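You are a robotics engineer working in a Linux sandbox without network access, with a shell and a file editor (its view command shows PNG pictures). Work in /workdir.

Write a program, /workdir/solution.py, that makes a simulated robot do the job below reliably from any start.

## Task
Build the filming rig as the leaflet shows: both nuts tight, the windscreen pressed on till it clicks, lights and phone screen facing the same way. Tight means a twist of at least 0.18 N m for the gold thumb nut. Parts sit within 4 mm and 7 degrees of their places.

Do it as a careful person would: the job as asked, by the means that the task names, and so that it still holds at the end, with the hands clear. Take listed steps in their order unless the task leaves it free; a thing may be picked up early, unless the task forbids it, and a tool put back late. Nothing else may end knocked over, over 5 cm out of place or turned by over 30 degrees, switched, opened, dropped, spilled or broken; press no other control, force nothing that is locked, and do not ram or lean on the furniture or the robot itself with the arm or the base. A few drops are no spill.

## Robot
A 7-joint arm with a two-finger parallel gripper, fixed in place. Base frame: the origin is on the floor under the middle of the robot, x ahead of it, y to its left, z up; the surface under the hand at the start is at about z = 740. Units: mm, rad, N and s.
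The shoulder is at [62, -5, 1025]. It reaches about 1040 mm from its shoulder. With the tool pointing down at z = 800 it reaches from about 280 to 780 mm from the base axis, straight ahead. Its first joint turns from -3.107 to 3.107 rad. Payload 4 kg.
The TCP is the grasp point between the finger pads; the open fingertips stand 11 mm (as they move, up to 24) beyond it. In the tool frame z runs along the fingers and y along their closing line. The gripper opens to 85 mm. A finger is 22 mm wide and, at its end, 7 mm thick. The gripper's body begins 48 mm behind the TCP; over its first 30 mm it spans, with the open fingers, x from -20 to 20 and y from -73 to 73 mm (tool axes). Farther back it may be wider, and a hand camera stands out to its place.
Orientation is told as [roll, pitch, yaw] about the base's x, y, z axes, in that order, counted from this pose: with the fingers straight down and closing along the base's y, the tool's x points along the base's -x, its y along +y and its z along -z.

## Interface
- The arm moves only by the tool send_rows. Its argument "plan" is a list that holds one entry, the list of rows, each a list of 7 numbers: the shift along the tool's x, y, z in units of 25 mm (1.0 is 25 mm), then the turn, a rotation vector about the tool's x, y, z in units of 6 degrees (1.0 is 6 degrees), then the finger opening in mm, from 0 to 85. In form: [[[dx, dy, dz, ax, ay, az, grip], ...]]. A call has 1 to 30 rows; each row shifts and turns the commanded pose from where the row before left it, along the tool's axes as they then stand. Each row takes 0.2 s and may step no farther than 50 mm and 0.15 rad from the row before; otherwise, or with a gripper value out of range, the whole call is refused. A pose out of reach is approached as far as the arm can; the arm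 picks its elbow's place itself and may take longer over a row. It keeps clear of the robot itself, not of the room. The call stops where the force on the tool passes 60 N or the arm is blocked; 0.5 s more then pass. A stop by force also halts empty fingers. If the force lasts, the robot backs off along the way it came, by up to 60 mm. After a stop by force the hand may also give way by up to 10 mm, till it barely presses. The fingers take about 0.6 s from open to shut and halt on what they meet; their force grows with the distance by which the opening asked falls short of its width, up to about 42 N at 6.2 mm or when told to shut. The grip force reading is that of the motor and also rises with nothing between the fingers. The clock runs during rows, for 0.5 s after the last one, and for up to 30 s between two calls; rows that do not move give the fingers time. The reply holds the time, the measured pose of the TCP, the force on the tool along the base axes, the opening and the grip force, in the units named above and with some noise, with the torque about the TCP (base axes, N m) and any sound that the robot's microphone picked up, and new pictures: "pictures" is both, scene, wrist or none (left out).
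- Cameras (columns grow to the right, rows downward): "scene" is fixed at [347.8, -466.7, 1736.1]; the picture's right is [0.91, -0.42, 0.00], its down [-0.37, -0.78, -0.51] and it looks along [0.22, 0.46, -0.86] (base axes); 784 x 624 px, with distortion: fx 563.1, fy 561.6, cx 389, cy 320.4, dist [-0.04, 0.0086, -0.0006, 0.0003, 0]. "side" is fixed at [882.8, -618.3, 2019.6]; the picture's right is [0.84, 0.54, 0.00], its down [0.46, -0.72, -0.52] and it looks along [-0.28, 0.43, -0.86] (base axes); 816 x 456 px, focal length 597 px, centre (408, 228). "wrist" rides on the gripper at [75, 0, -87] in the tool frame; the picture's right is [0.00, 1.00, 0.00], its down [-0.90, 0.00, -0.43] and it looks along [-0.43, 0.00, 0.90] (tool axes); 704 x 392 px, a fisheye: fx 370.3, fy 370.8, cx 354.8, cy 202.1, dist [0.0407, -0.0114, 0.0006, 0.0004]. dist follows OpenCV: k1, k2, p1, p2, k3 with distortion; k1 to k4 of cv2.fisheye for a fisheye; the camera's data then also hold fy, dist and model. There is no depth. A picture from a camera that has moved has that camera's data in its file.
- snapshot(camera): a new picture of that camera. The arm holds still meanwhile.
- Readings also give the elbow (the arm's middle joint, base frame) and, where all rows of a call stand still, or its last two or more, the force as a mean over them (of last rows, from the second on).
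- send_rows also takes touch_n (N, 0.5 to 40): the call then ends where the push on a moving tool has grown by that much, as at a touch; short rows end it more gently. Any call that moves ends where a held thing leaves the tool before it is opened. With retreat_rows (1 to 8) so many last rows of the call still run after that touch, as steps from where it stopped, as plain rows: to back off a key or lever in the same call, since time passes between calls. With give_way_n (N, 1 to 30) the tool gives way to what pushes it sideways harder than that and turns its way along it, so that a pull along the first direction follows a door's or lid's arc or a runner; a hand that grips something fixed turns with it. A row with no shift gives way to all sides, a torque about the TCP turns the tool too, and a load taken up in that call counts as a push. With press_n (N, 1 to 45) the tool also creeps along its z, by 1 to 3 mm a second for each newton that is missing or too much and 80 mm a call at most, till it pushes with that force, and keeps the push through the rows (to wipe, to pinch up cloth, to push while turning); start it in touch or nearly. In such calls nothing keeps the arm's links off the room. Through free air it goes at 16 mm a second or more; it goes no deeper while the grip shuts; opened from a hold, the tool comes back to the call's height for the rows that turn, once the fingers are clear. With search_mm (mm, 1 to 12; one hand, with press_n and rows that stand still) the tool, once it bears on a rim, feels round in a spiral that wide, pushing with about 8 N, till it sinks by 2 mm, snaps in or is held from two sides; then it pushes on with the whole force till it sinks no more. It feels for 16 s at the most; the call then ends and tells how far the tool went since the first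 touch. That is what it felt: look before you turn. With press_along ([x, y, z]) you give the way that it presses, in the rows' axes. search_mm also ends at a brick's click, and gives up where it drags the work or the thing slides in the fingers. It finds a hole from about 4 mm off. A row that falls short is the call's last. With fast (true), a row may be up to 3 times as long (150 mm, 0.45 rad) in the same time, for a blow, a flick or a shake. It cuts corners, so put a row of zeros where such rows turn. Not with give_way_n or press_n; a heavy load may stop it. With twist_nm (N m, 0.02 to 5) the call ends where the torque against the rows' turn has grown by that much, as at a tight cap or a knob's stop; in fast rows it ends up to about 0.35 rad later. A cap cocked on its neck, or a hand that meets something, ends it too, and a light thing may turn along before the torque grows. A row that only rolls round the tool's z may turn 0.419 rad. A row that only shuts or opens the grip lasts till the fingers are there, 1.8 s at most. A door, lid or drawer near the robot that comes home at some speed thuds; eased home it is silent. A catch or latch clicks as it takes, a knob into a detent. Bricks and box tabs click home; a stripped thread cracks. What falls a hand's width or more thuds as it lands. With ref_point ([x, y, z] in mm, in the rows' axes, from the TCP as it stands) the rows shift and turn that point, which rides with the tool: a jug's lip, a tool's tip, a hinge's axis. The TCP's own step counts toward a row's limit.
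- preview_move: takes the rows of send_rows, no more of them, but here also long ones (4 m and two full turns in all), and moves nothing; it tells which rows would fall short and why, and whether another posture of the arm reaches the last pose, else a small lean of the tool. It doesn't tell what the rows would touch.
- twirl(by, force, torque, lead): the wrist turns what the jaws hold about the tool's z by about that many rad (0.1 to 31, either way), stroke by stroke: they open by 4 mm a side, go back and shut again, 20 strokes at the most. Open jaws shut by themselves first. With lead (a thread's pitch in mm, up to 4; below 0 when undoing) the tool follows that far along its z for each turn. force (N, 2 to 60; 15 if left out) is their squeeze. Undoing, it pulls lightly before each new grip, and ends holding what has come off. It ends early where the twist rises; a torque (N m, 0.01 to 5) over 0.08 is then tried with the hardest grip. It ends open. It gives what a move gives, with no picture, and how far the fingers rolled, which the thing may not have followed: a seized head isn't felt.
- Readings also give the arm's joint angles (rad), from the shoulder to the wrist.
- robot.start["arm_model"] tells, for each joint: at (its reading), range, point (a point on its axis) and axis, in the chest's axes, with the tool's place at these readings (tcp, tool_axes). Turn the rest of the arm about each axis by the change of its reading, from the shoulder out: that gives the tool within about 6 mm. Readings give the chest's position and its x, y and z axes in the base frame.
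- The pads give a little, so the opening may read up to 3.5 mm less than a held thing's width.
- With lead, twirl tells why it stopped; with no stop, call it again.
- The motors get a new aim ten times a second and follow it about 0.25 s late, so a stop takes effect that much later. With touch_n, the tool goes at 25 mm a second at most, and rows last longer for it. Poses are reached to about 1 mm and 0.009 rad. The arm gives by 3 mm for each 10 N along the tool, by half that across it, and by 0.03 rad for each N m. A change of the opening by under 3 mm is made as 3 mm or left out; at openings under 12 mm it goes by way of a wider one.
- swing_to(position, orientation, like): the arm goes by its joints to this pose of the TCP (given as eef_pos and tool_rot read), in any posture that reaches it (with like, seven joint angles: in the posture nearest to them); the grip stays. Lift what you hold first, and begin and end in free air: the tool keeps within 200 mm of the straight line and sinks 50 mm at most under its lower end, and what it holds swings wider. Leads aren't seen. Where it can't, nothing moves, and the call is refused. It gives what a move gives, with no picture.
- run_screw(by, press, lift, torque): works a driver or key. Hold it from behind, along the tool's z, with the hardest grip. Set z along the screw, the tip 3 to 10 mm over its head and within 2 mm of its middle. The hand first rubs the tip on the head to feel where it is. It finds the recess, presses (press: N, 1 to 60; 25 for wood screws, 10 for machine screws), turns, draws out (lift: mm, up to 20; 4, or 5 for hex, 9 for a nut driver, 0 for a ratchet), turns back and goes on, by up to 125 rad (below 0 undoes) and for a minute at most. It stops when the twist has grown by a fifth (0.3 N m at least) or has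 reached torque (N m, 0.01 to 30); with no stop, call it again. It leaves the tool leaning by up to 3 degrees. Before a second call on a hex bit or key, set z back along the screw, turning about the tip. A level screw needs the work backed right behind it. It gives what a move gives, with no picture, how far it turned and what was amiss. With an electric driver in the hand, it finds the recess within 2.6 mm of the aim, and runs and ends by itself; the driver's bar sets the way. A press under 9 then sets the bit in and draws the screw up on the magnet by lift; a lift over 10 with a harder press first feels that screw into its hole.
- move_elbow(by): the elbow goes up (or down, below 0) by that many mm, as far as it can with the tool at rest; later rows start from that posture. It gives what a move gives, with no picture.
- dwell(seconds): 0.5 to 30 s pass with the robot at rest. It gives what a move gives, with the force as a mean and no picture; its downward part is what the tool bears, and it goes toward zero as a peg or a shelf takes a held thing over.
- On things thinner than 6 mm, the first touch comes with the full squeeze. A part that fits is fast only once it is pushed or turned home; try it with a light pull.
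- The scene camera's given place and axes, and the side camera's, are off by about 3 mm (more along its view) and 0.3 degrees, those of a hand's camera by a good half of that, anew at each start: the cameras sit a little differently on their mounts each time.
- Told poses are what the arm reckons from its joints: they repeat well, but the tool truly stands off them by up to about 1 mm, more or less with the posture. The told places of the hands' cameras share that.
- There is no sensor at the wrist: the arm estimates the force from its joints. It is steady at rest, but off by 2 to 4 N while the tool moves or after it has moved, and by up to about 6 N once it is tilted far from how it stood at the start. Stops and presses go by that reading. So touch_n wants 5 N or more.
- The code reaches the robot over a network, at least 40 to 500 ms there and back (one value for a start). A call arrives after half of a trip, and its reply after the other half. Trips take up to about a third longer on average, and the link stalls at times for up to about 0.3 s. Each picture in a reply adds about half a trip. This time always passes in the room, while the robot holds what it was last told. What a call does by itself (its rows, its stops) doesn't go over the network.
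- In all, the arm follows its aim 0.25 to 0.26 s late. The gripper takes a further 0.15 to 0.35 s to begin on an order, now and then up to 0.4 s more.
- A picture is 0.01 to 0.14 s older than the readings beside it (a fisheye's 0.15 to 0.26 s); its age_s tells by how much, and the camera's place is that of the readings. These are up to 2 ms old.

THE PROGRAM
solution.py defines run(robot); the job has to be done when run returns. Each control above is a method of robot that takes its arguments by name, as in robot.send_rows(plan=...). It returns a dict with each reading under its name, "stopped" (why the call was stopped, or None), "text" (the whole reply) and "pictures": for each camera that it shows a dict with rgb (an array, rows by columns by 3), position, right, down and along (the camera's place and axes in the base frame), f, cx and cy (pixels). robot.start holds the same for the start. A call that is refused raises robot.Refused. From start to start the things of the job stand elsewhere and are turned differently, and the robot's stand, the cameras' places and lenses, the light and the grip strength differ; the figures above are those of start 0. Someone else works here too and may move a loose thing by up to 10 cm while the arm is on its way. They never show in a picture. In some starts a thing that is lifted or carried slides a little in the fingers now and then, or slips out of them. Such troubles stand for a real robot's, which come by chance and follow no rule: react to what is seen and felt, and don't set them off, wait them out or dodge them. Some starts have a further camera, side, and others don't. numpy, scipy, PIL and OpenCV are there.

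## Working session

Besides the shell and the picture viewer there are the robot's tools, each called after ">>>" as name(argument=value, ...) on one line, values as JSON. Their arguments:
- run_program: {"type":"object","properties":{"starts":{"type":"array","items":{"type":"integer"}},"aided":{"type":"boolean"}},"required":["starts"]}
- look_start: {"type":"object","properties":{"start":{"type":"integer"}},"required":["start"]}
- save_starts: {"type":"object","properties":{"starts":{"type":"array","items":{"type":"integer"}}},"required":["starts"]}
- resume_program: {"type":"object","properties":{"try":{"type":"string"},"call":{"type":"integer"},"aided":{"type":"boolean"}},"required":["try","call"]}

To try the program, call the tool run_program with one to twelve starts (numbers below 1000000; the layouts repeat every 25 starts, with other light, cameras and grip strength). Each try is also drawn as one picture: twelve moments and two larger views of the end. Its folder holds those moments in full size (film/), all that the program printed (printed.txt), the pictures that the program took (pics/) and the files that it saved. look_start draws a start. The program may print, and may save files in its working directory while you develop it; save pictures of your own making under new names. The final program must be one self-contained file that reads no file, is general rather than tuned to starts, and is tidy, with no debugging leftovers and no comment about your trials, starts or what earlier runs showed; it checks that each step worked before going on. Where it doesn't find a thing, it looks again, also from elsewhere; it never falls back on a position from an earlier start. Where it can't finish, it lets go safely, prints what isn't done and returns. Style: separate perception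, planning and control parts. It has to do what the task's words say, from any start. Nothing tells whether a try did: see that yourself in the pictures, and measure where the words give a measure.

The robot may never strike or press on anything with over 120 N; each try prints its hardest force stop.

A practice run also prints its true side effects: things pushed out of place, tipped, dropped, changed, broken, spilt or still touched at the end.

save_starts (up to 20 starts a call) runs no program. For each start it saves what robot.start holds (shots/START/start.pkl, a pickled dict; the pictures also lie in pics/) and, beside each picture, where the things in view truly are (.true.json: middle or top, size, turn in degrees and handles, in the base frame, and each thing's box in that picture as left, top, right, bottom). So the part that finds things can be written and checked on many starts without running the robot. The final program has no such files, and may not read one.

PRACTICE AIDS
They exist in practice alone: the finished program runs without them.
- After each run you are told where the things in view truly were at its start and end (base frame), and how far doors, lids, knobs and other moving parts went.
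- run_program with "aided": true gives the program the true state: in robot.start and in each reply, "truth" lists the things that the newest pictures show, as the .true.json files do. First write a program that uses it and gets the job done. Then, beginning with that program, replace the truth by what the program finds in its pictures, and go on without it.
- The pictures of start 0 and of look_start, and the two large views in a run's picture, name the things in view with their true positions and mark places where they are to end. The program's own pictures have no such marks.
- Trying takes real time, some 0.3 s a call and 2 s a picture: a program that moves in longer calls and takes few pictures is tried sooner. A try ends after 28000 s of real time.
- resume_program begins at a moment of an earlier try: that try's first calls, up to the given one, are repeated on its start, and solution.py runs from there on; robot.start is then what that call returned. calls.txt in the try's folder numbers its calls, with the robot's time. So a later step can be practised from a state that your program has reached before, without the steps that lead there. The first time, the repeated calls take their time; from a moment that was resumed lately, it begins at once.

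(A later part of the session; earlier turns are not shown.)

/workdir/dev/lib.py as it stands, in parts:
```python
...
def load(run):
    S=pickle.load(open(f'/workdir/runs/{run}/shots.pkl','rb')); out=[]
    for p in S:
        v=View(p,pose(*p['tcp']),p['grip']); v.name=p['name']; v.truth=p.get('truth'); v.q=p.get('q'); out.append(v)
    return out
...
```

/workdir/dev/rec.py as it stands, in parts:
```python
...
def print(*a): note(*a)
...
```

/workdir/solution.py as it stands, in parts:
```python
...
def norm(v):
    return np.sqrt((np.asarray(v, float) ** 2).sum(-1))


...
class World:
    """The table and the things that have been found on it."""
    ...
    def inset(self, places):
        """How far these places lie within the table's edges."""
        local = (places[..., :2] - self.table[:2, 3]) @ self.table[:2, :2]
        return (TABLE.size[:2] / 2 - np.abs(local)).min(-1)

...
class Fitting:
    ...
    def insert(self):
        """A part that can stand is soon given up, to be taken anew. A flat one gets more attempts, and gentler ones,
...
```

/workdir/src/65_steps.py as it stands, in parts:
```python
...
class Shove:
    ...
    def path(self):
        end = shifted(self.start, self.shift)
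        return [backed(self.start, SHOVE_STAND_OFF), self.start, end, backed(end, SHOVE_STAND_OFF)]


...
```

View /workdir/tmp/m310.png

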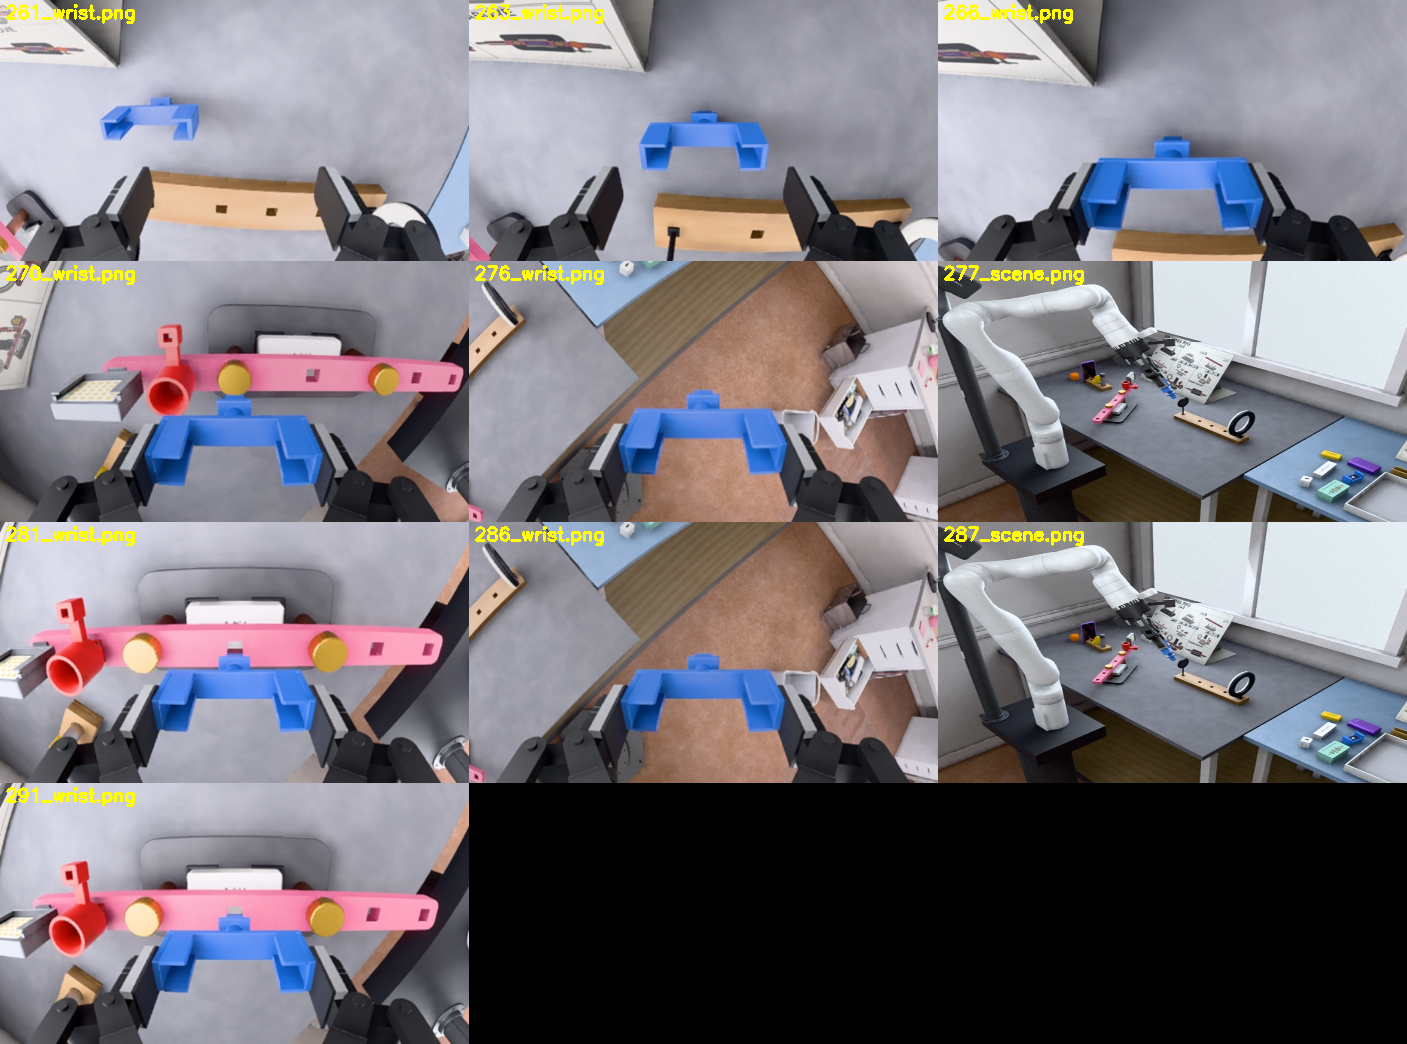

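```bash
cd /workdir; python3 - <<'P'
import glob,json,cv2,numpy as np,os
fs=[f for f in sorted(glob.glob('runs/052_start310/pics/*.png')) if 293<=int(os.path.basename(f)[:3])<=345]
ims=[]
for f in fs[:15]:
    j=json.load(open(f[:-4]+'.json')); print(os.path.basename(f),j['position'],j['along'])
    im=cv2.resize(cv2.imread(f),(469,261)); cv2.putText(im,os.path.basename(f),(5,18),0,0.6,(0,255,255),2); ims.append(im)
while len(ims)%3: ims.append(ims[0]*0)
cv2.imwrite('tmp/m310b.png',np.vstack([np.hstack(ims[i:i+3]) for i in range(0,len(ims),3)]))
P
```

```text
299_wrist.png [485.7, 111.0, 1015.5] [-0.187, 0.3166, -0.9299]
312_wrist.png [505.5, -246.0, 1073.8] [0.5375, 0.0049, -0.8433]
314_wrist.png [505.4, -315.8, 1033.4] [0.5374, 0.0048, -0.8434]
317_wrist.png [511.7, -315.7, 983.8] [0.5368, 0.001, -0.8437]
325_wrist.png [685.7, -267.5, 1030.1] [-0.1536, 0.0877, -0.9842]
327_wrist.png [600.0, -414.4, 1029.5] [-0.1541, 0.0873, -0.9841]
332_wrist.png [262.1, 322.1, 1169.8] [0.0463, 0.071, -0.9964]
334_wrist.png [395.8, 177.8, 1169.6] [0.0759, 0.0416, -0.9963]
336_wrist.png [439.5, -14.1, 1170.5] [0.0875, -0.0008, -0.9962]
339_wrist.png [381.4, -201.5, 1170.2] [0.0731, -0.0438, -0.9964]
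342_wrist.png [637.6, -210.9, 1220.2] [0.033, -0.0148, -0.9993]
344_wrist.png [659.6, 136.6, 1219.6] [0.0339, 0.0118, -0.9994]
```

View /workdir/tmp/m310b.png

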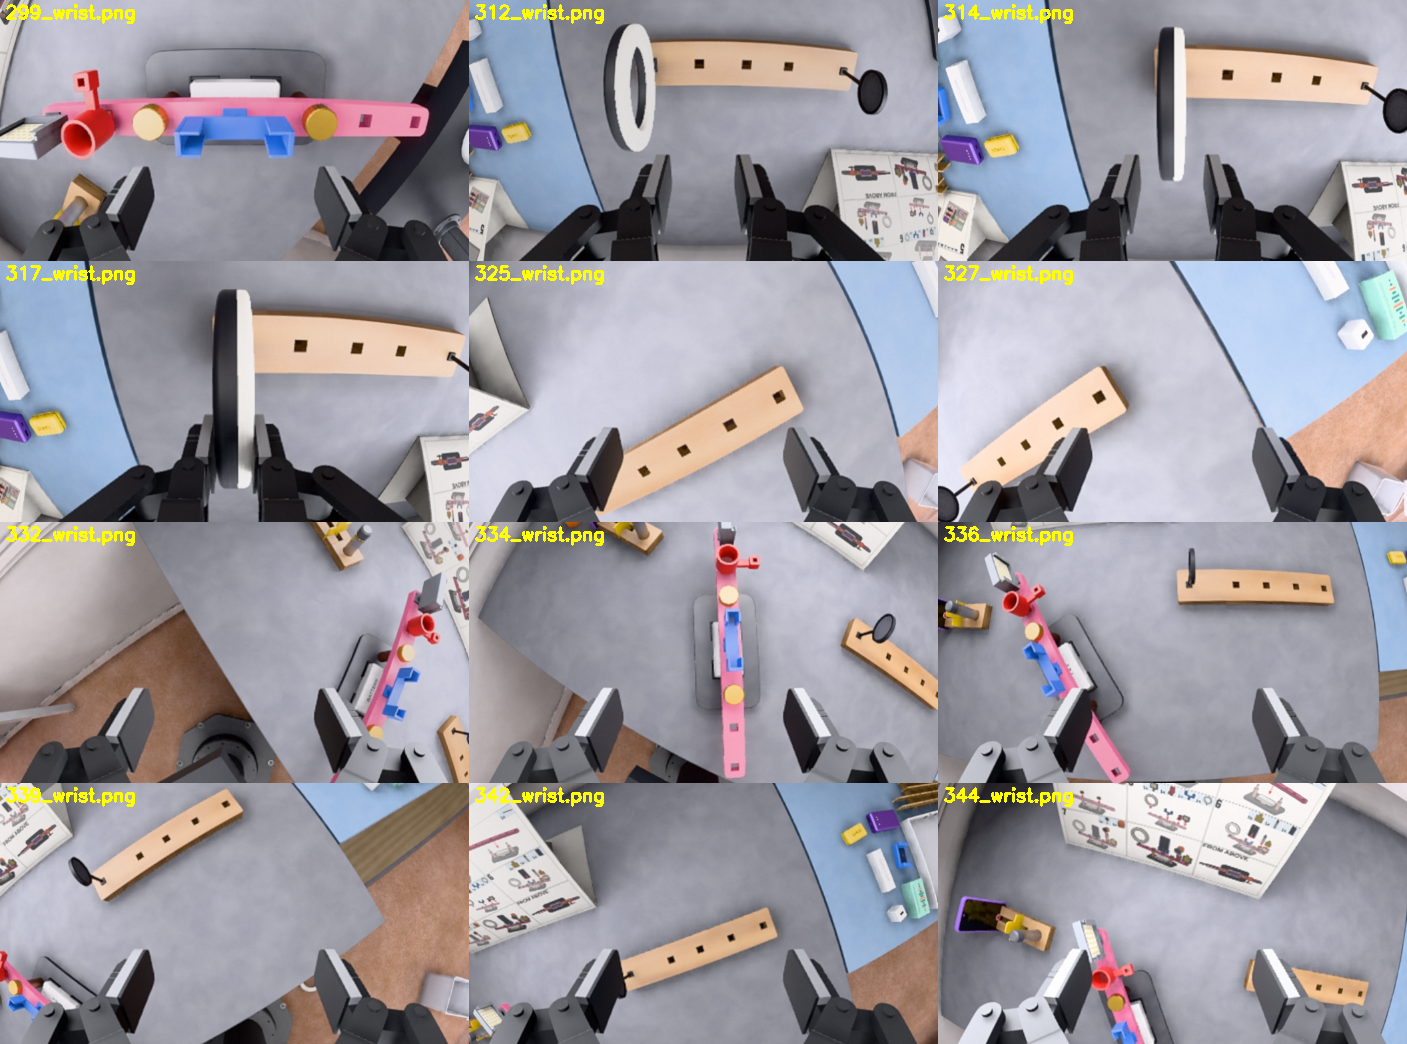

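```bash
cd /workdir; ls runs | tail -50 | tr '\n' ' '; echo; ls dev | tr '\n' ' '; echo; cat dev/rec.py | head -90; ls shots | tr '\n' ' '; ls tmp | tr '\n' ' ' | cut -c1-1500
```

```text
043_start263 043_start264 043_start281 043_start283 044_start262 044_start263 044_start264 044_start265 044_start281 044_start283 045_start266 045_start267 045_start268 045_start269 045_start270 045_start271 045_start272 045_start273 045_start274 045_start275 046_start266 047_start266 048_start274 049_start276 049_start277 049_start278 049_start279 049_start280 049_start282 049_start284 049_start285 049_start286 049_start287 049_start298 049_start308 050_start323 050_start333 051_start301 051_start302 051_start303 051_start304 051_start305 051_start306 051_start307 052_start309 052_start310 052_start311 052_start312 052_start313 052_start314 
audit.py base.py batt.py brief.sh build.sh calls.py cmdpose.py crop.py crops.py det.py drop.py drop2.py drop3.py drops.py e1.py e2.py e3.py e4.py e5.py e6.py e7.py ed.py entries.py flat.py flatok.py heldset.py heldshow.py heldtest.py kin.py lib.py loads_old.py loadset.py lostfilter.py models.py mont.py moves.py mp.py near.py nutcheck.py pics.py plan.py reach.py rec.py replay.py routes.py sall.sh shown.py showtest.py slips.py story.sh survey.py sv.py touches.py under.py wall.sh worlds.py x1.py x2.py x3.py 

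# ---------------- dev: recording and resuming ----------------
import pickle, traceback, time as _time, base64
np.set_printoptions(precision=2, suppress=True, linewidth=170)
KINDS = {k.name: k for k in list(globals().values()) if isinstance(k, Kind)}
DEV = dict(log=[], states={}, notes=['-'], worker=None)
def note(*a):
    DEV['notes'].append('[%d] ' % (len(DEV['log']) - 1) + ' '.join(str(round(x, 2)) if isinstance(x, float) else str(x) for x in a))
    if DEV.get('echo'): _print(DEV['notes'][-1])
_print = print
def print(*a): note(*a)
def state_of(w):
    return dict(table=w.world.table, mount=w.mount_error, scene=w.scene_error, things=[(t.kind.name, t.frame.copy(), SEATS.index(t.seat) if t.seat else None) for t in w.world.things])
def restore(w, s):
    w.world.table, w.mount_error, w.scene_error = s['table'], s['mount'], s.get('scene', np.eye(4))
    w.world.things = [Thing(KINDS[n], f, None if i is None else SEATS[i], checked=True) for n, f, i in s['things']]
    w.world.origins = {t.kind: t.frame[:3, 3] for t in w.world.things}
def strip(r):
    return {**r, 'pictures': {k: {a: b for a, b in p.items() if a != 'rgb'} for k, p in (r.get('pictures') or {}).items()}}
class Recorder:
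    def __init__(s, robot):
        s.robot, s.start, s.Refused = robot, robot.start, robot.Refused
        if 'scene' not in s.start['pictures']: s.start = {**s.start, 'pictures': {**s.start['pictures'], **robot.snapshot(camera='scene')['pictures']}}
        DEV['log'].append(('start', {}, strip(s.start)))
    def __getattr__(s, name):
        def call(**k):
            t0 = _time.time()
            if len(DEV['log']) > 1600: note('CAPPED'); raise KeyboardInterrupt
            try: r = getattr(s.robot, name)(**k)
            except s.Refused as e:
                DEV['log'].append((name, k, str(e))); note('REFUSED', name, e); raise
            DEV['log'].append((name, k, dict(strip(r), real=_time.time() - t0)))
            if 'heard' in r['text']: note('SOUND', r.get('heard'))
            return r
        return call
def hook(owner, name, after=None, before=None):
    d = globals(); f = d[name] if owner is None else getattr(owner, name)
    def g(*a, **k):
        try: before and before(*a, **k)
        except Exception: note('HOOK', traceback.format_exc()[-200:])
        r = f(*a, **k)
        try: after and after(r, *a, **k)
        except Exception: note('HOOK', traceback.format_exc()[-200:])
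        return r
    if owner is None: d[name] = g
    else: setattr(owner, name, g)
def delta(a, b, p=(0, 0, 0)): return '%s %s' % (apply(b, p) - apply(a, p), rotvec_of(b[:3, :3] @ a[:3, :3].T) / DEG)
def brief(f): return '%.2f(%.2f/%.2f/%.0f)' % (rating(f), f.score, f.colour, f.amount)
TN = {'base':'rig base','bar':'rig bar','microphone':'pencil mic','phone':'purple phone','leaflet':'rig leaflet'}
def terr(kind, frame):
    r = next((r for n, k, r in [e for e in DEV['log'] if e][::-1] if not isinstance(r, str) and r.get('truth')), None)
    c = [t for t in r['truth'] if TN.get(kind.name, kind.name) in t['name']] if r else []
    if not c: return ''
    m = apply(frame, kind.middle); t = min(c, key=lambda t: norm(m - t['centre']))
    return ' T%s t%d' % ((t['centre'] - m).round(1), t['tilt'])
hook(None, 'note_changes', lambda r, *a, **k: (DEV.update(quiet=0), (r[0] or r[1]) and note('  CHANGES', [[t.kind.name for t in x] for x in r])), lambda *a, **k: DEV.update(quiet=1))
hook(None, 'refit', lambda r, w, t, v: (not DEV.get('quiet') or rating(r) < 0.2) and note('  refit', t.kind.name, brief(r), delta(t.frame, r.frame, t.kind.middle), terr(t.kind, r.frame)))
hook(World, 'search_near', lambda r, w, k, p, *a, **o: note('  NEAR', k.name, brief(r), apply(r.frame, k.middle) - p, 'tilt', round(tilt_of(r.frame) / DEG), terr(k, r.frame)))
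hook(Outline, 'locate', lambda r, o, h, v, *a, **k: note('  load', 'SLIP' if r[1] else '', delta(h, r[0]), terr(o.kind, v.tool @ r[0])))
hook(Outline, 'learn', lambda r, o, h, v: note('  learn', delta(h, r), terr(o.kind, v.tool @ r)))
hook(Outline, 'measure', lambda r, o, h, v, s: note('  SHOWN', None) if r is None else note('  SHOWN', delta(h, r), terr(o.kind, v.tool @ r)))
hook(None, 'plan_site', lambda r, *a: note('site', r and (r[0][0, 0], r[1], [t.kind.name for t in r[2]]), 'cpu', _time.process_time()))
hook(Fitting, 'enter', lambda r, f, *a, **k: note('  enter', r, a, list(k.values()), 'short', float(f.short), f.arm.tool[:2, 3] - f.home[:2, 3]))
hook(Fitting, 'push_home', lambda r, f: note('  home', r, float(f.short)))
hook(Fitting, 'screw_down', lambda r, f: note('  screwed', r, float(f.short), f.arm.reply['stopped']))
hook(None, 'fit_in_seat', lambda r, w, t, v: note('  seated', t.kind.name, brief(r), delta(t.frame, r.frame), terr(t.kind, t.frame)))
hook(None, 'examine', lambda r, k, fr, v, o, st, *a, **b: st is HOSTING and note('  host', k.name, brief(r), delta(fr, r.frame, k.middle), terr(k, r.frame)))
hook(None, 'press_on', lambda r, w, t, f: note('  PRESSED', t.kind.name, float(f), 'short', float(r), w.arm.sounds))
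hook(None, 'stands_proud', lambda r, w, t, v: r and note('  PROUD', t.kind.name))
hook(None, 'has_fallen', lambda r, w, t, v: r and note('  FALLEN', t.kind.name))
hook(Arm, 'push', lambda r, a, f, i, fl: note('    push %d felt %.1f over floor %.1f' % (f, r, a.tool[2, 3] - fl)))
hook(Arm, 'twirl', lambda r, a, **k: note('    twirl', float(r), a.reply['stopped']))
hook(Worker, 'first_survey', lambda r, w: note('survey', [k.name for k in w.world.missing()]))
hook(Worker, 'shove', before=lambda w, t, p: note('SHOVE', t.kind.name, 'top' if p.on_top else 'behind', p.shift, round(tilt_of(p.start, -Z) / DEG)))
hook(Worker, 'review', before=lambda w: note('REVIEW'))
hook(Worker, 'lay_down', before=lambda w, t=None: note('lay down' if t else 'PARK'))
def _save(j, seats):
    w, i = j.worker, SEATS.index(seats[0])
    DEV['states']['c%d' % (len(DEV['log']) - 1)] = (len(DEV['log']) - 1, state_of(w))
    DEV['states'].setdefault(i, (len(DEV['log']) - 1, state_of(w)))
    if i >= STOP: raise KeyboardInterrupt
    note('=== seat', i, seats[0].kind.name, 't', w.arm.reply['time'], 'cpu', _time.process_time())
hook(Job, 'advance', before=_save)
hook(Worker, '__init__', lambda r, w, *a: DEV.update(worker=w))
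hook(Worker, 'take', before=lambda w, t, g: note('take', t.kind.name, 'cost', float(g.cost), 'w', g.width, 'tilt', round(tilt_of(g.tool_at(t.kind, t.frame), -Z) / DEG), 'up-tilt', round(tilt_of(g.hand, -Z) / DEG)))
hook(Worker, 'close_on', lambda r, w, *a: note('  width', w.arm.opening))
_survey, _room = Worker.first_survey, Job.make_room
Worker.first_survey = lambda w: restore(w, pickle.loads(base64.b64decode(STATE))) if STATE else _survey(w)
Job.make_room = lambda j: STATE or _room(j)
_run = run
0 1 10 11 12 13 14 15 16 17 18 19 2 20 21 22 23 24 3 4 5 6 7 8 9 a.py a1.py a2.py a3.py a4.py a5.py a6.py a7.py b.py b1.py b1.txt b2.py b2.txt b3.py b4.py b5.py b6.py b7.py b8.py c.py c1.py c2.py c3.py colstats.pkl d1.txt d2.txt det_009_start25.pkl det_009_start28.pkl det_010_start12.pkl det_010_start26.pkl det_010_start27.pkl det_010_start29.pkl det_010_start32.pkl det_010_start35.pkl det_010_start41.pkl det_010_start43.pkl det_010_start46.pkl det_010_start48.pkl e.py f1.txt f2.txt final_v33.py final_v36.py h1.txt hard.txt he.py held held.txt ht0.pkl ht1.pkl lay.py loads m.png m1.png m2.png m3.png m310.png m310b.png o.txt o1.txt o2.txt ortho.py ph.pkl ph.py ph.txt phs.py prof r273.py r273b.py ra.txt rb.txt rl.txt s0.txt s1.txt s2.txt s3.txt s4.txt sall.out site273.py slip.py src_v17 src_v21 src_v22 src_v25 src_v29 src_v30 src_v31 src_v32 src_v33 src_v34 src_v35 src_v36 sv_016_start1.pkl sv_016_start3.pkl sv_017_start51.pkl sv_017_start54.pkl sv_017_start56.pkl sv_017_start57.pkl sv_019_start100.pkl sv_019_start101.pkl sv_019_start102.pkl sv_019_start103.pkl sv_019_start104.pkl sv_019_start105.pkl sv_019_start106.pkl sv_019_start107.pkl sv_019_start108.pkl sv_019_start109.pkl sv_019_start110.pkl sv_019_start111.pkl sv_020_start112.pkl sv_020_start113.pkl sv_020_start114.pkl sv_020_start115.pkl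 sv_020_start116.pkl sv_020_start117.pkl sv_020_start118.pkl sv_020_start119.pkl sv_020_start120.pkl sv_020_start121.pkl sv_020_start122.pkl sv_020_start123.pkl t1.out t1.py t2.out t2.py t3.py tab.py tab0.pkl tab1.pkl tab2.py table0.pkl table1.pkl tab
```

```bash
cd /workdir; export OMP_NUM_THREADS=1 OPENBLAS_NUM_THREADS=1; cat > tmp/showstat.py <<'P'
import sys,glob,pickle,os,numpy as np
sys.path.insert(0,'/workdir')
import solution as S
np.set_printoptions(precision=0,suppress=True,linewidth=200)
tot=off=0
for f in sorted(glob.glob('runs/0[2-5]*/log.pkl')):
    try: D=pickle.load(open(f,'rb'))
    except Exception as e: continue
    L=D['log']; st=next(iter(D['states'].values()),None)
    if not st: continue
    w=S.World(st[1]['table'])
    cam=L[0][2]['pictures'].get('scene')
    rows=[]
    for i,e in enumerate(L):
        if e and e[0]=='snapshot' and i>1 and not isinstance(L[i-1][2],str) and 'eef_pos' in L[i-1][2]:
            p=np.array(L[i-1][2]['eef_pos']); rows.append((w.inset(p),p[2]-740,np.linalg.norm(p-cam['position'])/cam['f']))
    if rows:
        r=np.array(rows); tot+=len(r); off+=(r[:,0]<40).sum()
        if f>'runs/033': print(f.split('/')[1],'n',len(r),'inset',r[:,0].min().round(),r[:,0].max().round(),'height',r[:,1].mean().round(),'mm/px %.2f'%r[:,2].mean(),'cam',np.array(cam['position']),'f',round(cam['f']))
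print(tot,off)
P
python3 tmp/showstat.py; sed -n 1,40p dev/showtest.py; sed -n 1,40p dev/shown.py
```

```text
033_start235 n 1 inset 111.0 111.0 height 562.0 mm/px 0.70 cam [ 258. -506. 1723.] f 677
033_start236 n 6 inset 79.0 80.0 height 532.0 mm/px 0.75 cam [ 501. -686. 1556.] f 632
033_start237 n 6 inset -155.0 74.0 height 545.0 mm/px 1.36 cam [  100. -1288.  1933.] f 820
033_start238 n 1 inset 78.0 78.0 height 564.0 mm/px 0.89 cam [ 135.  546. 1659.] f 534
033_start239 n 4 inset -9.0 16.0 height 492.0 mm/px 1.28 cam [ -108. -1133.  1996.] f 820
038_start242 n 2 inset 246.0 310.0 height 108.0 mm/px 1.63 cam [ 301.  571. 1727.] f 630
038_start243 n 2 inset 154.0 292.0 height 108.0 mm/px 1.77 cam [ 606. -203. 1644.] f 574
038_start244 n 3 inset 93.0 210.0 height 171.0 mm/px 0.99 cam [  47. -474. 1402.] f 820
038_start245 n 2 inset 128.0 260.0 height 109.0 mm/px 1.82 cam [ 176. -368. 1713.] f 570
038_start246 n 3 inset 3.0 342.0 height 293.0 mm/px 1.52 cam [  22. -830. 1868.] f 820
038_start247 n 2 inset 179.0 269.0 height 109.0 mm/px 1.39 cam [ 214. -694. 1449.] f 815
039_start245 n 1 inset 112.0 112.0 height 246.0 mm/px 1.37 cam [ 176. -368. 1713.] f 570
exec(open('/workdir/dev/shown.py').read())
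JOINT=int(sys.argv[1])%2; S=shown(); errs={}; ims=[]; rng=np.random.default_rng(int(sys.argv[1])); S.sort(key=lambda s:s['kind'])
for s in S:
    if sys.argv[2:] and not any(k in s['kind'] for k in sys.argv[2:]): continue
    if s['run'] not in errs:
        T=Try('024_start'+s['run']); st=pickle.load(open('/workdir/tmp/w024_%s.pkl'%s['run'],'rb'))
        r=T.L[0][2]; v=View(r['pictures']['scene'],camera_frame(r['pictures']['wrist'])@inv(CAMERA_MOUNT),85)
        errs[s['run']]=calibrate_fixed(v,[Thing(KINDS[n],f) for n,f in st[1]])
    kind=KINDS[s['kind']]; v=View(s['scene'],s['tool'],s['opening']); v.correct(errs[s['run']])
    w=View(s['wrist'],s['tool'],s['opening']); w.correct(s['mount']); h=s['in_hand']
    g=turned_about(shifted(h,(rng.uniform(-8,8),0,rng.uniform(-10,3))),rng.uniform(-20,20)*DEG*Y,PAD_MIDDLE)
    t0=time.time(); f=Outline(kind).measure(g,w,v); lu=lined_up(v); foot=kind.skin[:,2].min()*Z
    if (abs(apply(f,foot)-apply(h,foot))>(1.2,1,2.5)).any() or angle_between(f,h)>2*DEG: print(s['run'],kind.name[-8:],'foot',(apply(f,foot)-apply(h,foot)).round(1),(rotvec_of(f[:3,:3]@h[:3,:3].T)/DEG).round(1),'cam',(lu.eye-v.from_hand().eye)[::2].round(1),[((t['centre']-apply(s['tool']@f,kind.middle))@s['tool'][:3,:3]).round(1) for t in s['truth'] or [] if norm(t['centre']-apply(s['tool']@f,kind.middle))<40],flush=True)
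    ims.append(overlay(lu,[(kind.shape,f),(finger_back_shape(s['opening'],np.sign(lu.eye[1])),np.eye(4))],size=300,pad=5))
mont(ims,6,'/workdir/tmp/m%s.png'%sys.argv[1])
exec(open('/workdir/dev/lib.py').read())
import replay as _rp
KINDS = {k.name: k for k in list(globals().values()) if isinstance(k, Kind)}
def shown():
    try: return pickle.load(open('/workdir/tmp/shown_all.pkl','rb'))
    except FileNotFoundError: pass
    out=[]
    for d in sorted(glob.glob('/workdir/runs/024_*')):
        run=d.split('/')[-1]; L=_rp.full_log(run)['log']
        for s in pickle.load(open(d+'/shown.pkl','rb')):
            r=L[s['call']][2]; r0=L[s['learnt']][2]
            out.append(dict(s,run=run[-3:],scene=r['pictures']['scene'],wrist=r['pictures']['wrist'],truth=r.get('truth'),first=r0['pictures']['wrist'],opening0=r0['grip_width']))
    pickle.dump(out,open('/workdir/tmp/shown_all.pkl','wb')); return outTraceback (most recent call last):
  File "/workdir/tmp/showstat.py", line 9, in <module>
    L=D['log']; st=next(iter(D['states'].values()),None)
      ~^^^^^^^
KeyError: 'log'
```

```bash
cd /workdir; export OMP_NUM_THREADS=1 OPENBLAS_NUM_THREADS=1; sed -i "s/    L=D\['log'\];/    if 'log' not in D or 'states' not in D: continue\n    L=D['log'];/; s/f>'runs\/033'/f>'runs\/045'/" tmp/showstat.py; python3 tmp/showstat.py; python3 - <<'P'
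import glob,json,numpy as np
for d in sorted(glob.glob('/workdir/runs/052_*')+glob.glob('/workdir/runs/03[4-7]_*')):
    fs=sorted(glob.glob(d+'/pics/*_scene.json'))
    if fs:
        j=json.load(open(fs[0])); print(d[-12:],len(fs),j['position'],j['f'])
P
```

```text
045_start266 n 1 inset 108.0 108.0 height 477.0 mm/px 0.78 cam [-296. -702. 1602.] f 605
045_start267 n 2 inset 74.0 75.0 height 381.0 mm/px 0.78 cam [ -44. -715. 1416.] f 806
045_start269 n 1 inset 70.0 70.0 height 368.0 mm/px 0.97 cam [ -39. -736. 1632.] f 820
045_start271 n 1 inset 48.0 48.0 height 609.0 mm/px 0.75 cam [ 168.  548. 1686.] f 637
045_start273 n 4 inset 12.0 12.0 height 651.0 mm/px 0.87 cam [  77.  664. 1755.] f 545
045_start274 n 5 inset 127.0 128.0 height 294.0 mm/px 0.88 cam [  98.  399. 1636.] f 794
045_start275 n 3 inset 99.0 99.0 height 462.0 mm/px 0.75 cam [ 456. -760. 1446.] f 631
050_start333 n 3 inset 112.0 112.0 height 434.0 mm/px 0.69 cam [ 357. -812. 1401.] f 685
051_start304 n 1 inset 16.0 16.0 height 454.0 mm/px 0.87 cam [  40. -845. 1680.] f 820
051_start305 n 1 inset 96.0 96.0 height 401.0 mm/px 0.85 cam [ -50.  515. 1622.] f 745
051_start306 n 2 inset 98.0 99.0 height 377.0 mm/px 0.70 cam [ 385. -691. 1445.] f 675
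051_start307 n 3 inset 59.0 60.0 height 607.0 mm/px 0.72 cam [ 158.  614. 1705.] f 661
281 37
052_start309 3 [212.0, 668.5, 1610.5] 518.5
052_start310 4 [-484.0, -1086.9, 1810.9] 819.7
052_start311 5 [59.5, -790.9, 1819.9] 819.7
052_start312 7 [-59.7, 562.4, 1591.3] 633.1
052_start313 1 [224.7, 590.8, 1671.8] 562.9
052_start314 1 [45.0, 449.8, 1630.8] 573.4
```

```bash
cd /workdir; export OMP_NUM_THREADS=1 OPENBLAS_NUM_THREADS=1; cat > tmp/slipwhere.py <<'P'
import sys,glob,pickle,os,re,numpy as np
sys.path.insert(0,'/workdir')
import solution as S
for f in sorted(glob.glob('runs/0[2-5]*/log.pkl')):
    run=f.split('/')[1]
    if run[:3] in('038','039','040','041','042','043','044'): continue
    try: D=pickle.load(open(f,'rb')); notes=open(os.path.dirname(f)+'/notes.txt').read().splitlines()
    except Exception as e: continue
    if 'log' not in D or not D.get('states'): continue
    L=D['log']; w=S.World(next(iter(D['states'].values()))[1]['table'])
    done=any('rig is built' in n for n in notes)
    for n in notes:
        m=re.match(r'\[(\d+)\] Setback: the (.*) slipped',n)
        if m:
            i=int(m[1])
            while isinstance(L[i][2],str) or 'eef_pos' not in L[i][2]: i-=1
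            p=np.array(L[i][2]['eef_pos'])
            print(run,i,m[2],'inset %.0f height %.0f'%(w.inset(p),p[2]-740),'built' if done else 'NOT BUILT')
P
python3 tmp/slipwhere.py > tmp/o.txt; wc -l tmp/o.txt; awk '{for(i=1;i<=NF;i++){if($i=="inset")a=$(i+1); if($i=="height")h=$(i+1)}; if(a<60||h>330)print}' tmp/o.txt; echo; grep -c 'NOT BUILT' tmp/o.txt; grep 'ring light' tmp/o.txt
```

```text
89 tmp/o.txt
028_start168 776 ring light inset 161 height 582 NOT BUILT
029_start202 386 fill light inset 57 height 56 NOT BUILT
030_start215 455 light filter inset 263 height 370 NOT BUILT
031_start224 794 light filter inset 333 height 480 NOT BUILT
031_start224 993 light filter inset 371 height 343 NOT BUILT
032_start228 282 microphone inset 47 height 157 built
045_start273 388 light filter inset 234 height 585 NOT BUILT
050_start333 37 fill light inset 112 height 335 built
051_start304 477 pop shield inset 81 height 451 built

51
027_start168 16 ring light inset 128 height 181 NOT BUILT
028_start168 776 ring light inset 161 height 582 NOT BUILT
030_start212 270 ring light inset 152 height 195 built
030_start214 367 ring light inset 238 height 314 NOT BUILT
031_start221 213 ring light inset 196 height 212 NOT BUILT
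031_start222 284 ring light inset 208 height 212 NOT BUILT
031_start223 321 ring light inset 165 height 214 NOT BUILT
031_start224 349 ring light inset 191 height 214 NOT BUILT
031_start225 219 ring light inset 167 height 212 NOT BUILT
031_start226 282 ring light inset 188 height 215 NOT BUILT
050_start333 255 ring light inset 180 height 293 built
```

>>> run_program(starts=[315,316,317,318,319,320], aided=false)

```text
start 315: the program ran to its end; ended at 1650 s after 557 calls; force stops 0; side effects: none; picture: runs/053_start315/film.png
truly, at the start (base frame, mm): filming rig base middle [562.0, 185.0, 786.0], turned -90.0 degrees; white battery pack middle [521.0, 647.0, 752.0], turned -132.0 degrees; pink rig bar middle [701.0, 260.0, 748.0], turned 90.0 degrees; stand ring light middle [599.0, -304.0, 827.0], turned -179.0 degrees; blue phone cradle middle [464.0, -67.0, 773.0], turned -109.0 degrees; grey fill light middle [769.0, -208.0, 751.0], turned -137.0 degrees; red microphone mount middle [512.0, 27.0, 760.0], turned 84.0 degrees; black pop shield middle [593.0, -34.0, 806.0], turned -179.0 degrees; purple phone middle [531.0, 497.0, 814.0], turned 10.0 degrees; yellow light filter middle [543.0, 428.0, 780.0], turned 10.0 degrees; silver pencil microphone middle [551.0, 383.0, 797.0], turned 10.0 degrees; gold thumb nut middle [626.0, 325.0, 747.0], turned 142.0 degrees; gold thumb nut middle [394.0, 133.0, 747.0], turned 137.0 degrees; orange windscreen middle [371.0, 358.0, 760.0], turned -148.0 degrees; peg block middle [596.0, -169.0, 751.0], turned -89.0 degrees
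truly, at the end (base frame, mm): filming rig base middle [577.0, 189.0, 786.0], turned -99.0 degrees; white battery pack middle [577.0, 189.0, 766.0], turned -99.0 degrees; pink rig bar middle [576.0, 189.0, 814.0], turned 81.0 degrees; stand ring light middle [548.0, 13.0, 887.0], turned 80.0 degrees; blue phone cradle middle [576.0, 189.0, 840.0], turned -99.0 degrees; grey fill light middle [605.0, 364.0, 847.0], turned 81.0 degrees; red microphone mount middle [611.0, 303.0, 837.0], turned 81.0 degrees; black pop shield middle [634.0, 299.0, 894.0], turned 81.0 degrees; purple phone middle [576.0, 189.0, 912.0], turned 81.0 degrees; yellow light filter middle [611.0, 363.0, 876.0], turned 80.0 degrees; silver pencil microphone middle [596.0, 305.0, 889.0], turned 20.0 degrees; gold thumb nut middle [588.0, 258.0, 829.0], turned 145.0 degrees; gold thumb nut middle [565.0, 120.0, 829.0], turned 112.0 degrees; orange windscreen middle [596.0, 305.0, 936.0], turned -154.0 degrees; filming rig leaflet middle [836.0, 323.0, 873.0], turned -89.0 degrees; slotted block middle [542.0, 437.0, 752.0], turned 100.0 degrees
The rig is built.

start 316: the program ran to its end; ended at 1237 s after 421 calls; force stops 0; side effects: none; picture: runs/053_start316/film.png
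truly, at the start (base frame, mm): filming rig base middle [414.0, -464.0, 786.0], turned -137.0 degrees; white battery pack middle [393.0, -248.0, 752.0], turned 100.0 degrees; pink rig bar middle [486.0, -533.0, 748.0], turned -136.0 degrees; stand ring light middle [130.0, -777.0, 827.0], turned 134.0 degrees; blue phone cradle middle [369.0, -801.0, 773.0], turned -54.0 degrees; grey fill light middle [206.0, -409.0, 751.0], turned 19.0 degrees; red microphone mount middle [37.0, -650.0, 760.0], turned -114.0 degrees; black pop shield middle [324.0, -588.0, 806.0], turned 134.0 degrees; purple phone middle [680.0, -164.0, 814.0], turned -34.0 degrees; yellow light filter middle [641.0, -222.0, 780.0], turned -34.0 degrees; silver pencil microphone middle [616.0, -260.0, 797.0], turned -34.0 degrees; gold thumb nut middle [146.0, -497.0, 747.0], turned 125.0 degrees; gold thumb nut middle [194.0, -537.0, 747.0], turned 15.0 degrees; orange windscreen middle [659.0, 6.0, 760.0], turned -13.0 degrees; peg block middle [227.0, -683.0, 751.0], turned -136.0 degrees
truly, at the end (base frame, mm): filming rig base middle [403.0, -453.0, 786.0], turned -147.0 degrees; white battery pack middle [403.0, -453.0, 766.0], turned 33.0 degrees; pink rig bar middle [403.0, -453.0, 814.0], turned -147.0 degrees; stand ring light middle [254.0, -551.0, 887.0], turned 33.0 degrees; blue phone cradle middle [402.0, -453.0, 840.0], turned 33.0 degrees; grey fill light middle [552.0, -356.0, 847.0], turned 33.0 degrees; red microphone mount middle [510.0, -401.0, 837.0], turned 33.0 degrees; black pop shield middle [523.0, -422.0, 894.0], turned 33.0 degrees; purple phone middle [402.0, -452.0, 912.0], turned 33.0 degrees; yellow light filter middle [555.0, -361.0, 876.0], turned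 34.0 degrees; silver pencil microphone middle [501.0, -388.0, 889.0], turned -57.0 degrees; gold thumb nut middle [461.0, -415.0, 829.0], turned 120.0 degrees; gold thumb nut middle [344.0, -492.0, 829.0], turned 7.0 degrees; orange windscreen middle [501.0, -388.0, 936.0], turned -99.0 degrees; filming rig leaflet middle [643.0, -625.0, 873.0], turned -124.0 degrees; peg block middle [227.0, -682.0, 751.0], turned -136.0 degrees
The rig is built.

start 317: the program ran to its end; ended at 1299 s after 411 calls; force stops 0; side effects: none; picture: runs/053_start317/film.png
truly, at the start (base frame, mm): filming rig base middle [526.0, 89.0, 786.0], turned 63.0 degrees; white battery pack middle [684.0, 371.0, 752.0], turned -31.0 degrees; pink rig bar middle [668.0, 90.0, 748.0], turned -88.0 degrees; stand ring light middle [597.0, -365.0, 827.0], turned 180.0 degrees; blue phone cradle middle [437.0, -189.0, 773.0], turned 19.0 degrees; grey fill light middle [721.0, -381.0, 751.0], turned -96.0 degrees; red microphone mount middle [333.0, 40.0, 760.0], turned -153.0 degrees; black pop shield middle [597.0, -95.0, 806.0], turned 180.0 degrees; purple phone middle [564.0, 391.0, 814.0], turned 10.0 degrees; yellow light filter middle [576.0, 322.0, 780.0], turned 10.0 degrees; silver pencil microphone middle [584.0, 277.0, 797.0], turned 10.0 degrees; gold thumb nut middle [415.0, -265.0, 747.0], turned -172.0 degrees; gold thumb nut middle [743.0, -33.0, 747.0], turned -175.0 degrees; orange windscreen middle [464.0, 331.0, 760.0], turned 88.0 degrees; peg block middle [597.0, -230.0, 751.0], turned -90.0 degrees; filming rig leaflet middle [876.0, 28.0, 873.0], turned -88.0 degrees
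truly, at the end (base frame, mm): filming rig base middle [526.0, 89.0, 786.0], turned 63.0 degrees; white battery pack middle [526.0, 89.0, 766.0], turned 63.0 degrees; pink rig bar middle [526.0, 89.0, 814.0], turned -117.0 degrees; stand ring light middle [444.0, -70.0, 887.0], turned 62.0 degrees; blue phone cradle middle [526.0, 89.0, 840.0], turned 62.0 degrees; grey fill light middle [608.0, 247.0, 847.0], turned 63.0 degrees; red microphone mount middle [594.0, 186.0, 837.0], turned 63.0 degrees; black pop shield middle [616.0, 175.0, 894.0], turned -117.0 degrees; purple phone middle [526.0, 90.0, 912.0], turned 62.0 degrees; yellow light filter middle [614.0, 244.0, 876.0], turned 63.0 degrees; silver pencil microphone middle [579.0, 194.0, 889.0], turned 4.0 degrees; gold thumb nut middle [494.0, 26.0, 829.0], turned 178.0 degrees; gold thumb nut middle [558.0, 151.0, 829.0], turned 178.0 degrees; orange windscreen middle [579.0, 194.0, 936.0], turned 42.0 degrees; filming rig leaflet middle [876.0, 28.0, 873.0], turned -88.0 degrees; peg block middle [597.0, -230.0, 751.0], turned -90.0 degrees
The rig is built.

start 318: the program ran to its end; ended at 1673 s after 546 calls; force stops 0; side effects: none; picture: runs/053_start318/film.png
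truly, at the start (base frame, mm): filming rig base middle [357.0, 378.0, 786.0], turned 56.0 degrees; white battery pack middle [179.0, 449.0, 752.0], turned -40.0 degrees; pink rig bar middle [458.0, 558.0, 748.0], turned -43.0 degrees; stand ring light middle [716.0, 200.0, 827.0], turned -135.0 degrees; blue phone cradle middle [658.0, 327.0, 773.0], turned -55.0 degrees; grey fill light middle [736.0, 144.0, 751.0], turned 128.0 degrees; red microphone mount middle [470.0, 160.0, 760.0], turned -15.0 degrees; black pop shield middle [525.0, 390.0, 806.0], turned -135.0 degrees; purple phone middle [122.0, 826.0, 814.0], turned 37.0 degrees; yellow light filter middle [163.0, 770.0, 780.0], turned 37.0 degrees; silver pencil microphone middle [191.0, 733.0, 797.0], turned 37.0 degrees; gold thumb nut middle [447.0, 248.0, 747.0], turned -165.0 degrees; gold thumb nut middle [528.0, 277.0, 747.0], turned -126.0 degrees; orange windscreen middle [84.0, 622.0, 760.0], turned -90.0 degrees; slotted block middle [158.0, 778.0, 752.0], turned 127.0 degrees
truly, at the end (base frame, mm): filming rig base middle [357.0, 379.0, 786.0], turned 55.0 degrees; white battery pack middle [357.0, 379.0, 766.0], turned 56.0 degrees; pink rig bar middle [357.0, 379.0, 814.0], turned -125.0 degrees; stand ring light middle [256.0, 232.0, 887.0], turned 55.0 degrees; blue phone cradle middle [357.0, 379.0, 840.0], turned -124.0 degrees; grey fill light middle [458.0, 525.0, 847.0], turned 55.0 degrees; red microphone mount middle [437.0, 467.0, 837.0], turned 55.0 degrees; black pop shield middle [457.0, 453.0, 894.0], turned -124.0 degrees; purple phone middle [358.0, 379.0, 912.0], turned 56.0 degrees; yellow light filter middle [463.0, 522.0, 876.0], turned 55.0 degrees; silver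 pencil microphone middle [423.0, 476.0, 889.0], turned 25.0 degrees; gold thumb nut middle [397.0, 436.0, 829.0], turned 173.0 degrees; gold thumb nut middle [317.0, 321.0, 829.0], turned -151.0 degrees; orange windscreen middle [423.0, 476.0, 936.0], turned -70.0 degrees; peg block middle [620.0, 295.0, 751.0], turned -45.0 degrees
Setback: the battery slipped out of the fingers.
Setback: the windscreen slipped out of the fingers.
Setback: the windscreen slipped out of the fingers.
Setback: the arm was stopped on its way.
The rig is built.

start 319: the program ran to its end; ended at 1225 s after 431 calls; force stops 0; side effects: none; picture: runs/053_start319/film.png
truly, at the start (base frame, mm): filming rig base middle [427.0, 189.0, 786.0], turned 116.0 degrees; white battery pack middle [518.0, 576.0, 752.0], turned -76.0 degrees; pink rig bar middle [723.0, 160.0, 748.0], turned -92.0 degrees; stand ring light middle [640.0, -209.0, 827.0], turned -174.0 degrees; blue phone cradle middle [356.0, -58.0, 773.0], turned 120.0 degrees; grey fill light middle [632.0, 157.0, 751.0], turned 69.0 degrees; red microphone mount middle [478.0, -36.0, 760.0], turned -61.0 degrees; black pop shield middle [613.0, 59.0, 806.0], turned -174.0 degrees; purple phone middle [614.0, 522.0, 814.0], turned 6.0 degrees; yellow light filter middle [622.0, 452.0, 780.0], turned 6.0 degrees; silver pencil microphone middle [627.0, 407.0, 797.0], turned 6.0 degrees; gold thumb nut middle [767.0, -134.0, 747.0], turned 99.0 degrees; gold thumb nut middle [560.0, 272.0, 747.0], turned 119.0 degrees; orange windscreen middle [418.0, 377.0, 760.0], turned 135.0 degrees; peg block middle [627.0, -75.0, 751.0], turned -84.0 degrees
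truly, at the end (base frame, mm): filming rig base middle [427.0, 189.0, 786.0], turned 117.0 degrees; white battery pack middle [427.0, 189.0, 766.0], turned -63.0 degrees; pink rig bar middle [426.0, 188.0, 814.0], turned -63.0 degrees; stand ring light middle [347.0, 348.0, 887.0], turned -64.0 degrees; blue phone cradle middle [426.0, 188.0, 840.0], turned 117.0 degrees; grey fill light middle [506.0, 29.0, 847.0], turned -63.0 degrees; red microphone mount middle [465.0, 76.0, 837.0], turned -63.0 degrees; black pop shield middle [443.0, 65.0, 894.0], turned 117.0 degrees; purple phone middle [426.0, 188.0, 912.0], turned -63.0 degrees; yellow light filter middle [501.0, 26.0, 876.0], turned -62.0 degrees; silver pencil microphone middle [479.0, 83.0, 889.0], turned -2.0 degrees; gold thumb nut middle [395.0, 251.0, 829.0], turned -152.0 degrees; gold thumb nut middle [458.0, 126.0, 829.0], turned 103.0 degrees; orange windscreen middle [479.0, 83.0, 936.0], turned 134.0 degrees; peg block middle [627.0, -75.0, 751.0], turned -84.0 degrees; filming rig leaflet middle [875.0, 262.0, 873.0], turned -90.0 degrees
The rig is built.

start 320: the program ran to its end; ended at 1780 s after 543 calls; force stops 0; side effects: none; picture: runs/053_start320/film.png
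truly, at the start (base frame, mm): filming rig base middle [442.0, 136.0, 786.0], turned 162.0 degrees; white battery pack middle [573.0, 314.0, 752.0], turned -102.0 degrees; pink rig bar middle [667.0, 111.0, 748.0], turned -90.0 degrees; stand ring light middle [597.0, -315.0, 827.0], turned 180.0 degrees; blue phone cradle middle [462.0, -234.0, 773.0], turned 168.0 degrees; grey fill light middle [439.0, -332.0, 751.0], turned -70.0 degrees; red microphone mount middle [407.0, -132.0, 760.0], turned -70.0 degrees; black pop shield middle [597.0, -45.0, 806.0], turned 180.0 degrees; purple phone middle [565.0, 549.0, 814.0], turned 6.0 degrees; yellow light filter middle [572.0, 479.0, 780.0], turned 6.0 degrees; silver pencil microphone middle [576.0, 433.0, 797.0], turned 6.0 degrees; gold thumb nut middle [756.0, -65.0, 747.0], turned -151.0 degrees; gold thumb nut middle [524.0, -15.0, 747.0], turned 33.0 degrees; orange windscreen middle [659.0, 415.0, 760.0], turned 75.0 degrees; peg block middle [597.0, -180.0, 751.0], turned -90.0 degrees
truly, at the end (base frame, mm): filming rig base middle [442.0, 136.0, 786.0], turned 162.0 degrees; white battery pack middle [442.0, 136.0, 766.0], turned -18.0 degrees; pink rig bar middle [442.0, 136.0, 814.0], turned 162.0 degrees; stand ring light middle [272.0, 191.0, 887.0], turned -19.0 degrees; blue phone cradle middle [442.0, 136.0, 840.0], turned -18.0 degrees; grey fill light middle [611.0, 80.0, 847.0], turned -18.0 degrees; red microphone mount middle [549.0, 84.0, 837.0], turned -18.0 degrees; black pop shield middle [541.0, 61.0, 894.0], turned 162.0 degrees; purple phone middle [441.0, 136.0, 912.0], turned -18.0 degrees; yellow light filter middle [609.0, 74.0, 876.0], turned -17.0 degrees; silver pencil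 microphone middle [553.0, 99.0, 889.0], turned -17.0 degrees; gold thumb nut middle [508.0, 114.0, 829.0], turned -151.0 degrees; gold thumb nut middle [375.0, 158.0, 829.0], turned 27.0 degrees; orange windscreen middle [553.0, 99.0, 936.0], turned 85.0 degrees; peg block middle [597.0, -180.0, 751.0], turned -90.0 degrees
Setback: the fill light slipped out of the fingers.
Setback: the fingers missed the battery.
Setback: the fill light slipped out of the fingers.
The rig is built.
```

```bash
cd /workdir; md5sum solution.py runs/05[23]_*/solution.py | awk '{print $1}' | sort | uniq -c; cat > tmp/endcheck.py <<'P'
import numpy as np
# order: base, battery, bar, ring, cradle, fill, mount, pop, phone, filter, mic, nut, nut, windscreen (x, y, z, turn)
E={
309:[(559,145,786,-93),(560,145,766,-93),(559,144,814,-93),(568,322,887,-93),(559,144,840,87),(550,-34,847,-93),(538,27,837,-93),(513,28,894,-93),(559,145,912,-93),(544,-33,876,87),(553,27,889,0),(563,215,829,0),(556,75,829,0),(553,27,936,0)],
311:[(568,142,786,-114),(568,142,766,-114),(567,142,814,-114),(493,-20,887,65),(567,142,840,-114),(642,304,847,65),(631,243,837,65),(653,233,894,-115),(567,142,912,66),(647,301,876,65),(616,250,889,0),(539,78,829,0),(596,205,829,0),(617,250,936,0)],
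312:[(600,58,786,-93),(600,58,766,-93),(600,59,814,87),(592,-119,887,87),(600,59,840,87),(609,236,847,87),(621,175,837,87),(645,174,894,87),(599,59,912,87),(615,236,876,87),(605,176,889,0),(597,-12,829,0),(603,128,829,0),(605,176,936,0)],
313:[(485,179,786,75),(485,179,766,-105),(485,179,814,75),(440,7,887,75),(485,179,840,75),(530,351,847,75),(530,289,837,76),(554,283,894,-104),(486,179,912,75),(536,349,876,75),(515,293,889,0),(468,112,829,0),(503,247,829,0),(515,293,936,0)],
314:[(447,40,786,12),(447,40,766,-168),(447,40,814,12),(273,3,887,12),(447,40,840,12),(621,77,847,12),(565,50,837,12),(570,26,894,-168),(447,41,912,12),(623,71,876,12),(562,65,889,0),(516,55,829,0),(379,26,829,0),(562,65,936,0)],
315:[(577,189,786,-99),(577,189,766,-99),(576,189,814,81),(548,13,887,80),(576,189,840,-99),(605,364,847,81),(611,303,837,81),(634,299,894,81),(576,189,912,81),(611,363,876,80),(596,305,889,0),(588,258,829,0),(565,120,829,0),(596,305,936,0)],
316:[(403,-453,786,-147),(403,-453,766,33),(403,-453,814,-147),(254,-551,887,33),(402,-453,840,33),(552,-356,847,33),(510,-401,837,33),(523,-422,894,33),(402,-452,912,33),(555,-361,876,34),(501,-388,889,0),(461,-415,829,0),(344,-492,829,0),(501,-388,936,0)],
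317:[(526,89,786,63),(526,89,766,63),(526,89,814,-117),(444,-70,887,62),(526,89,840,62),(608,247,847,63),(594,186,837,63),(616,175,894,-117),(526,90,912,62),(614,244,876,63),(579,194,889,0),(494,26,829,0),(558,151,829,0),(579,194,936,0)],
318:[(357,379,786,55),(357,379,766,56),(357,379,814,-125),(256,232,887,55),(357,379,840,-124),(458,525,847,55),(437,467,837,55),(457,453,894,-124),(358,379,912,56),(463,522,876,55),(423,476,889,0),(397,436,829,0),(317,321,829,0),(423,476,936,0)],
319:[(427,189,786,117),(427,189,766,-63),(426,188,814,-63),(347,348,887,-64),(426,188,840,117),(506,29,847,-63),(465,76,837,-63),(443,65,894,117),(426,188,912,-63),(501,26,876,-62),(479,83,889,0),(395,251,829,0),(458,126,829,0),(479,83,936,0)],
320:[(442,136,786,162),(442,136,766,-18),(442,136,814,162),(272,191,887,-19),(442,136,840,-18),(611,80,847,-18),(549,84,837,-18),(541,61,894,162),(441,136,912,-18),(609,74,876,-17),(553,99,889,0),(508,114,829,0),(375,158,829,0),(553,99,936,0)]}
W=np.array([(0,0,786),(0,0,766),(0,0,814),(-178,0,887),(0,0,840),(178,0,847),(118,-15.7,837),(118,-40,894),(0,0,912),(178,-6.4,876),(118,0,889),(70,0,829),(70,0,829),(118,0,936)],float)
for s,e in E.items():
    e=np.array(e,float); d=e[5,:2]-e[3,:2]; a=np.arctan2(d[1],d[0]); R=np.array([[np.cos(a),-np.sin(a)],[np.sin(a),np.cos(a)]])
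    p=np.column_stack([(e[:,:2]-e[0,:2])@R,e[:,2]]); assert p[11,0]*p[12,0]<0; p[11:13,0]=abs(p[11:13,0])
    t=e[:10,3]-np.degrees(a); per=np.array([180,180,180,360,180,360,360,180,360,180])
    print(s,'worst %.1f mm, %.1f deg'%(np.linalg.norm(p-W,axis=1).max(),abs((t+per/2)%per-per/2).max()))
P
python3 tmp/endcheck.py
```

```text
     13 8d371dc7e51087f39ba1bbe833dae818
309 worst 1.2 mm, 0.1 deg
311 worst 1.5 mm, 0.7 deg
312 worst 1.4 mm, 0.3 deg
313 worst 1.0 mm, 0.7 deg
314 worst 1.1 mm, 0.0 deg
315 worst 1.4 mm, 0.8 deg
316 worst 1.4 mm, 0.8 deg
317 worst 1.2 mm, 0.6 deg
318 worst 1.0 mm, 0.6 deg
319 worst 1.4 mm, 1.5 deg
320 worst 1.2 mm, 1.1 deg
```

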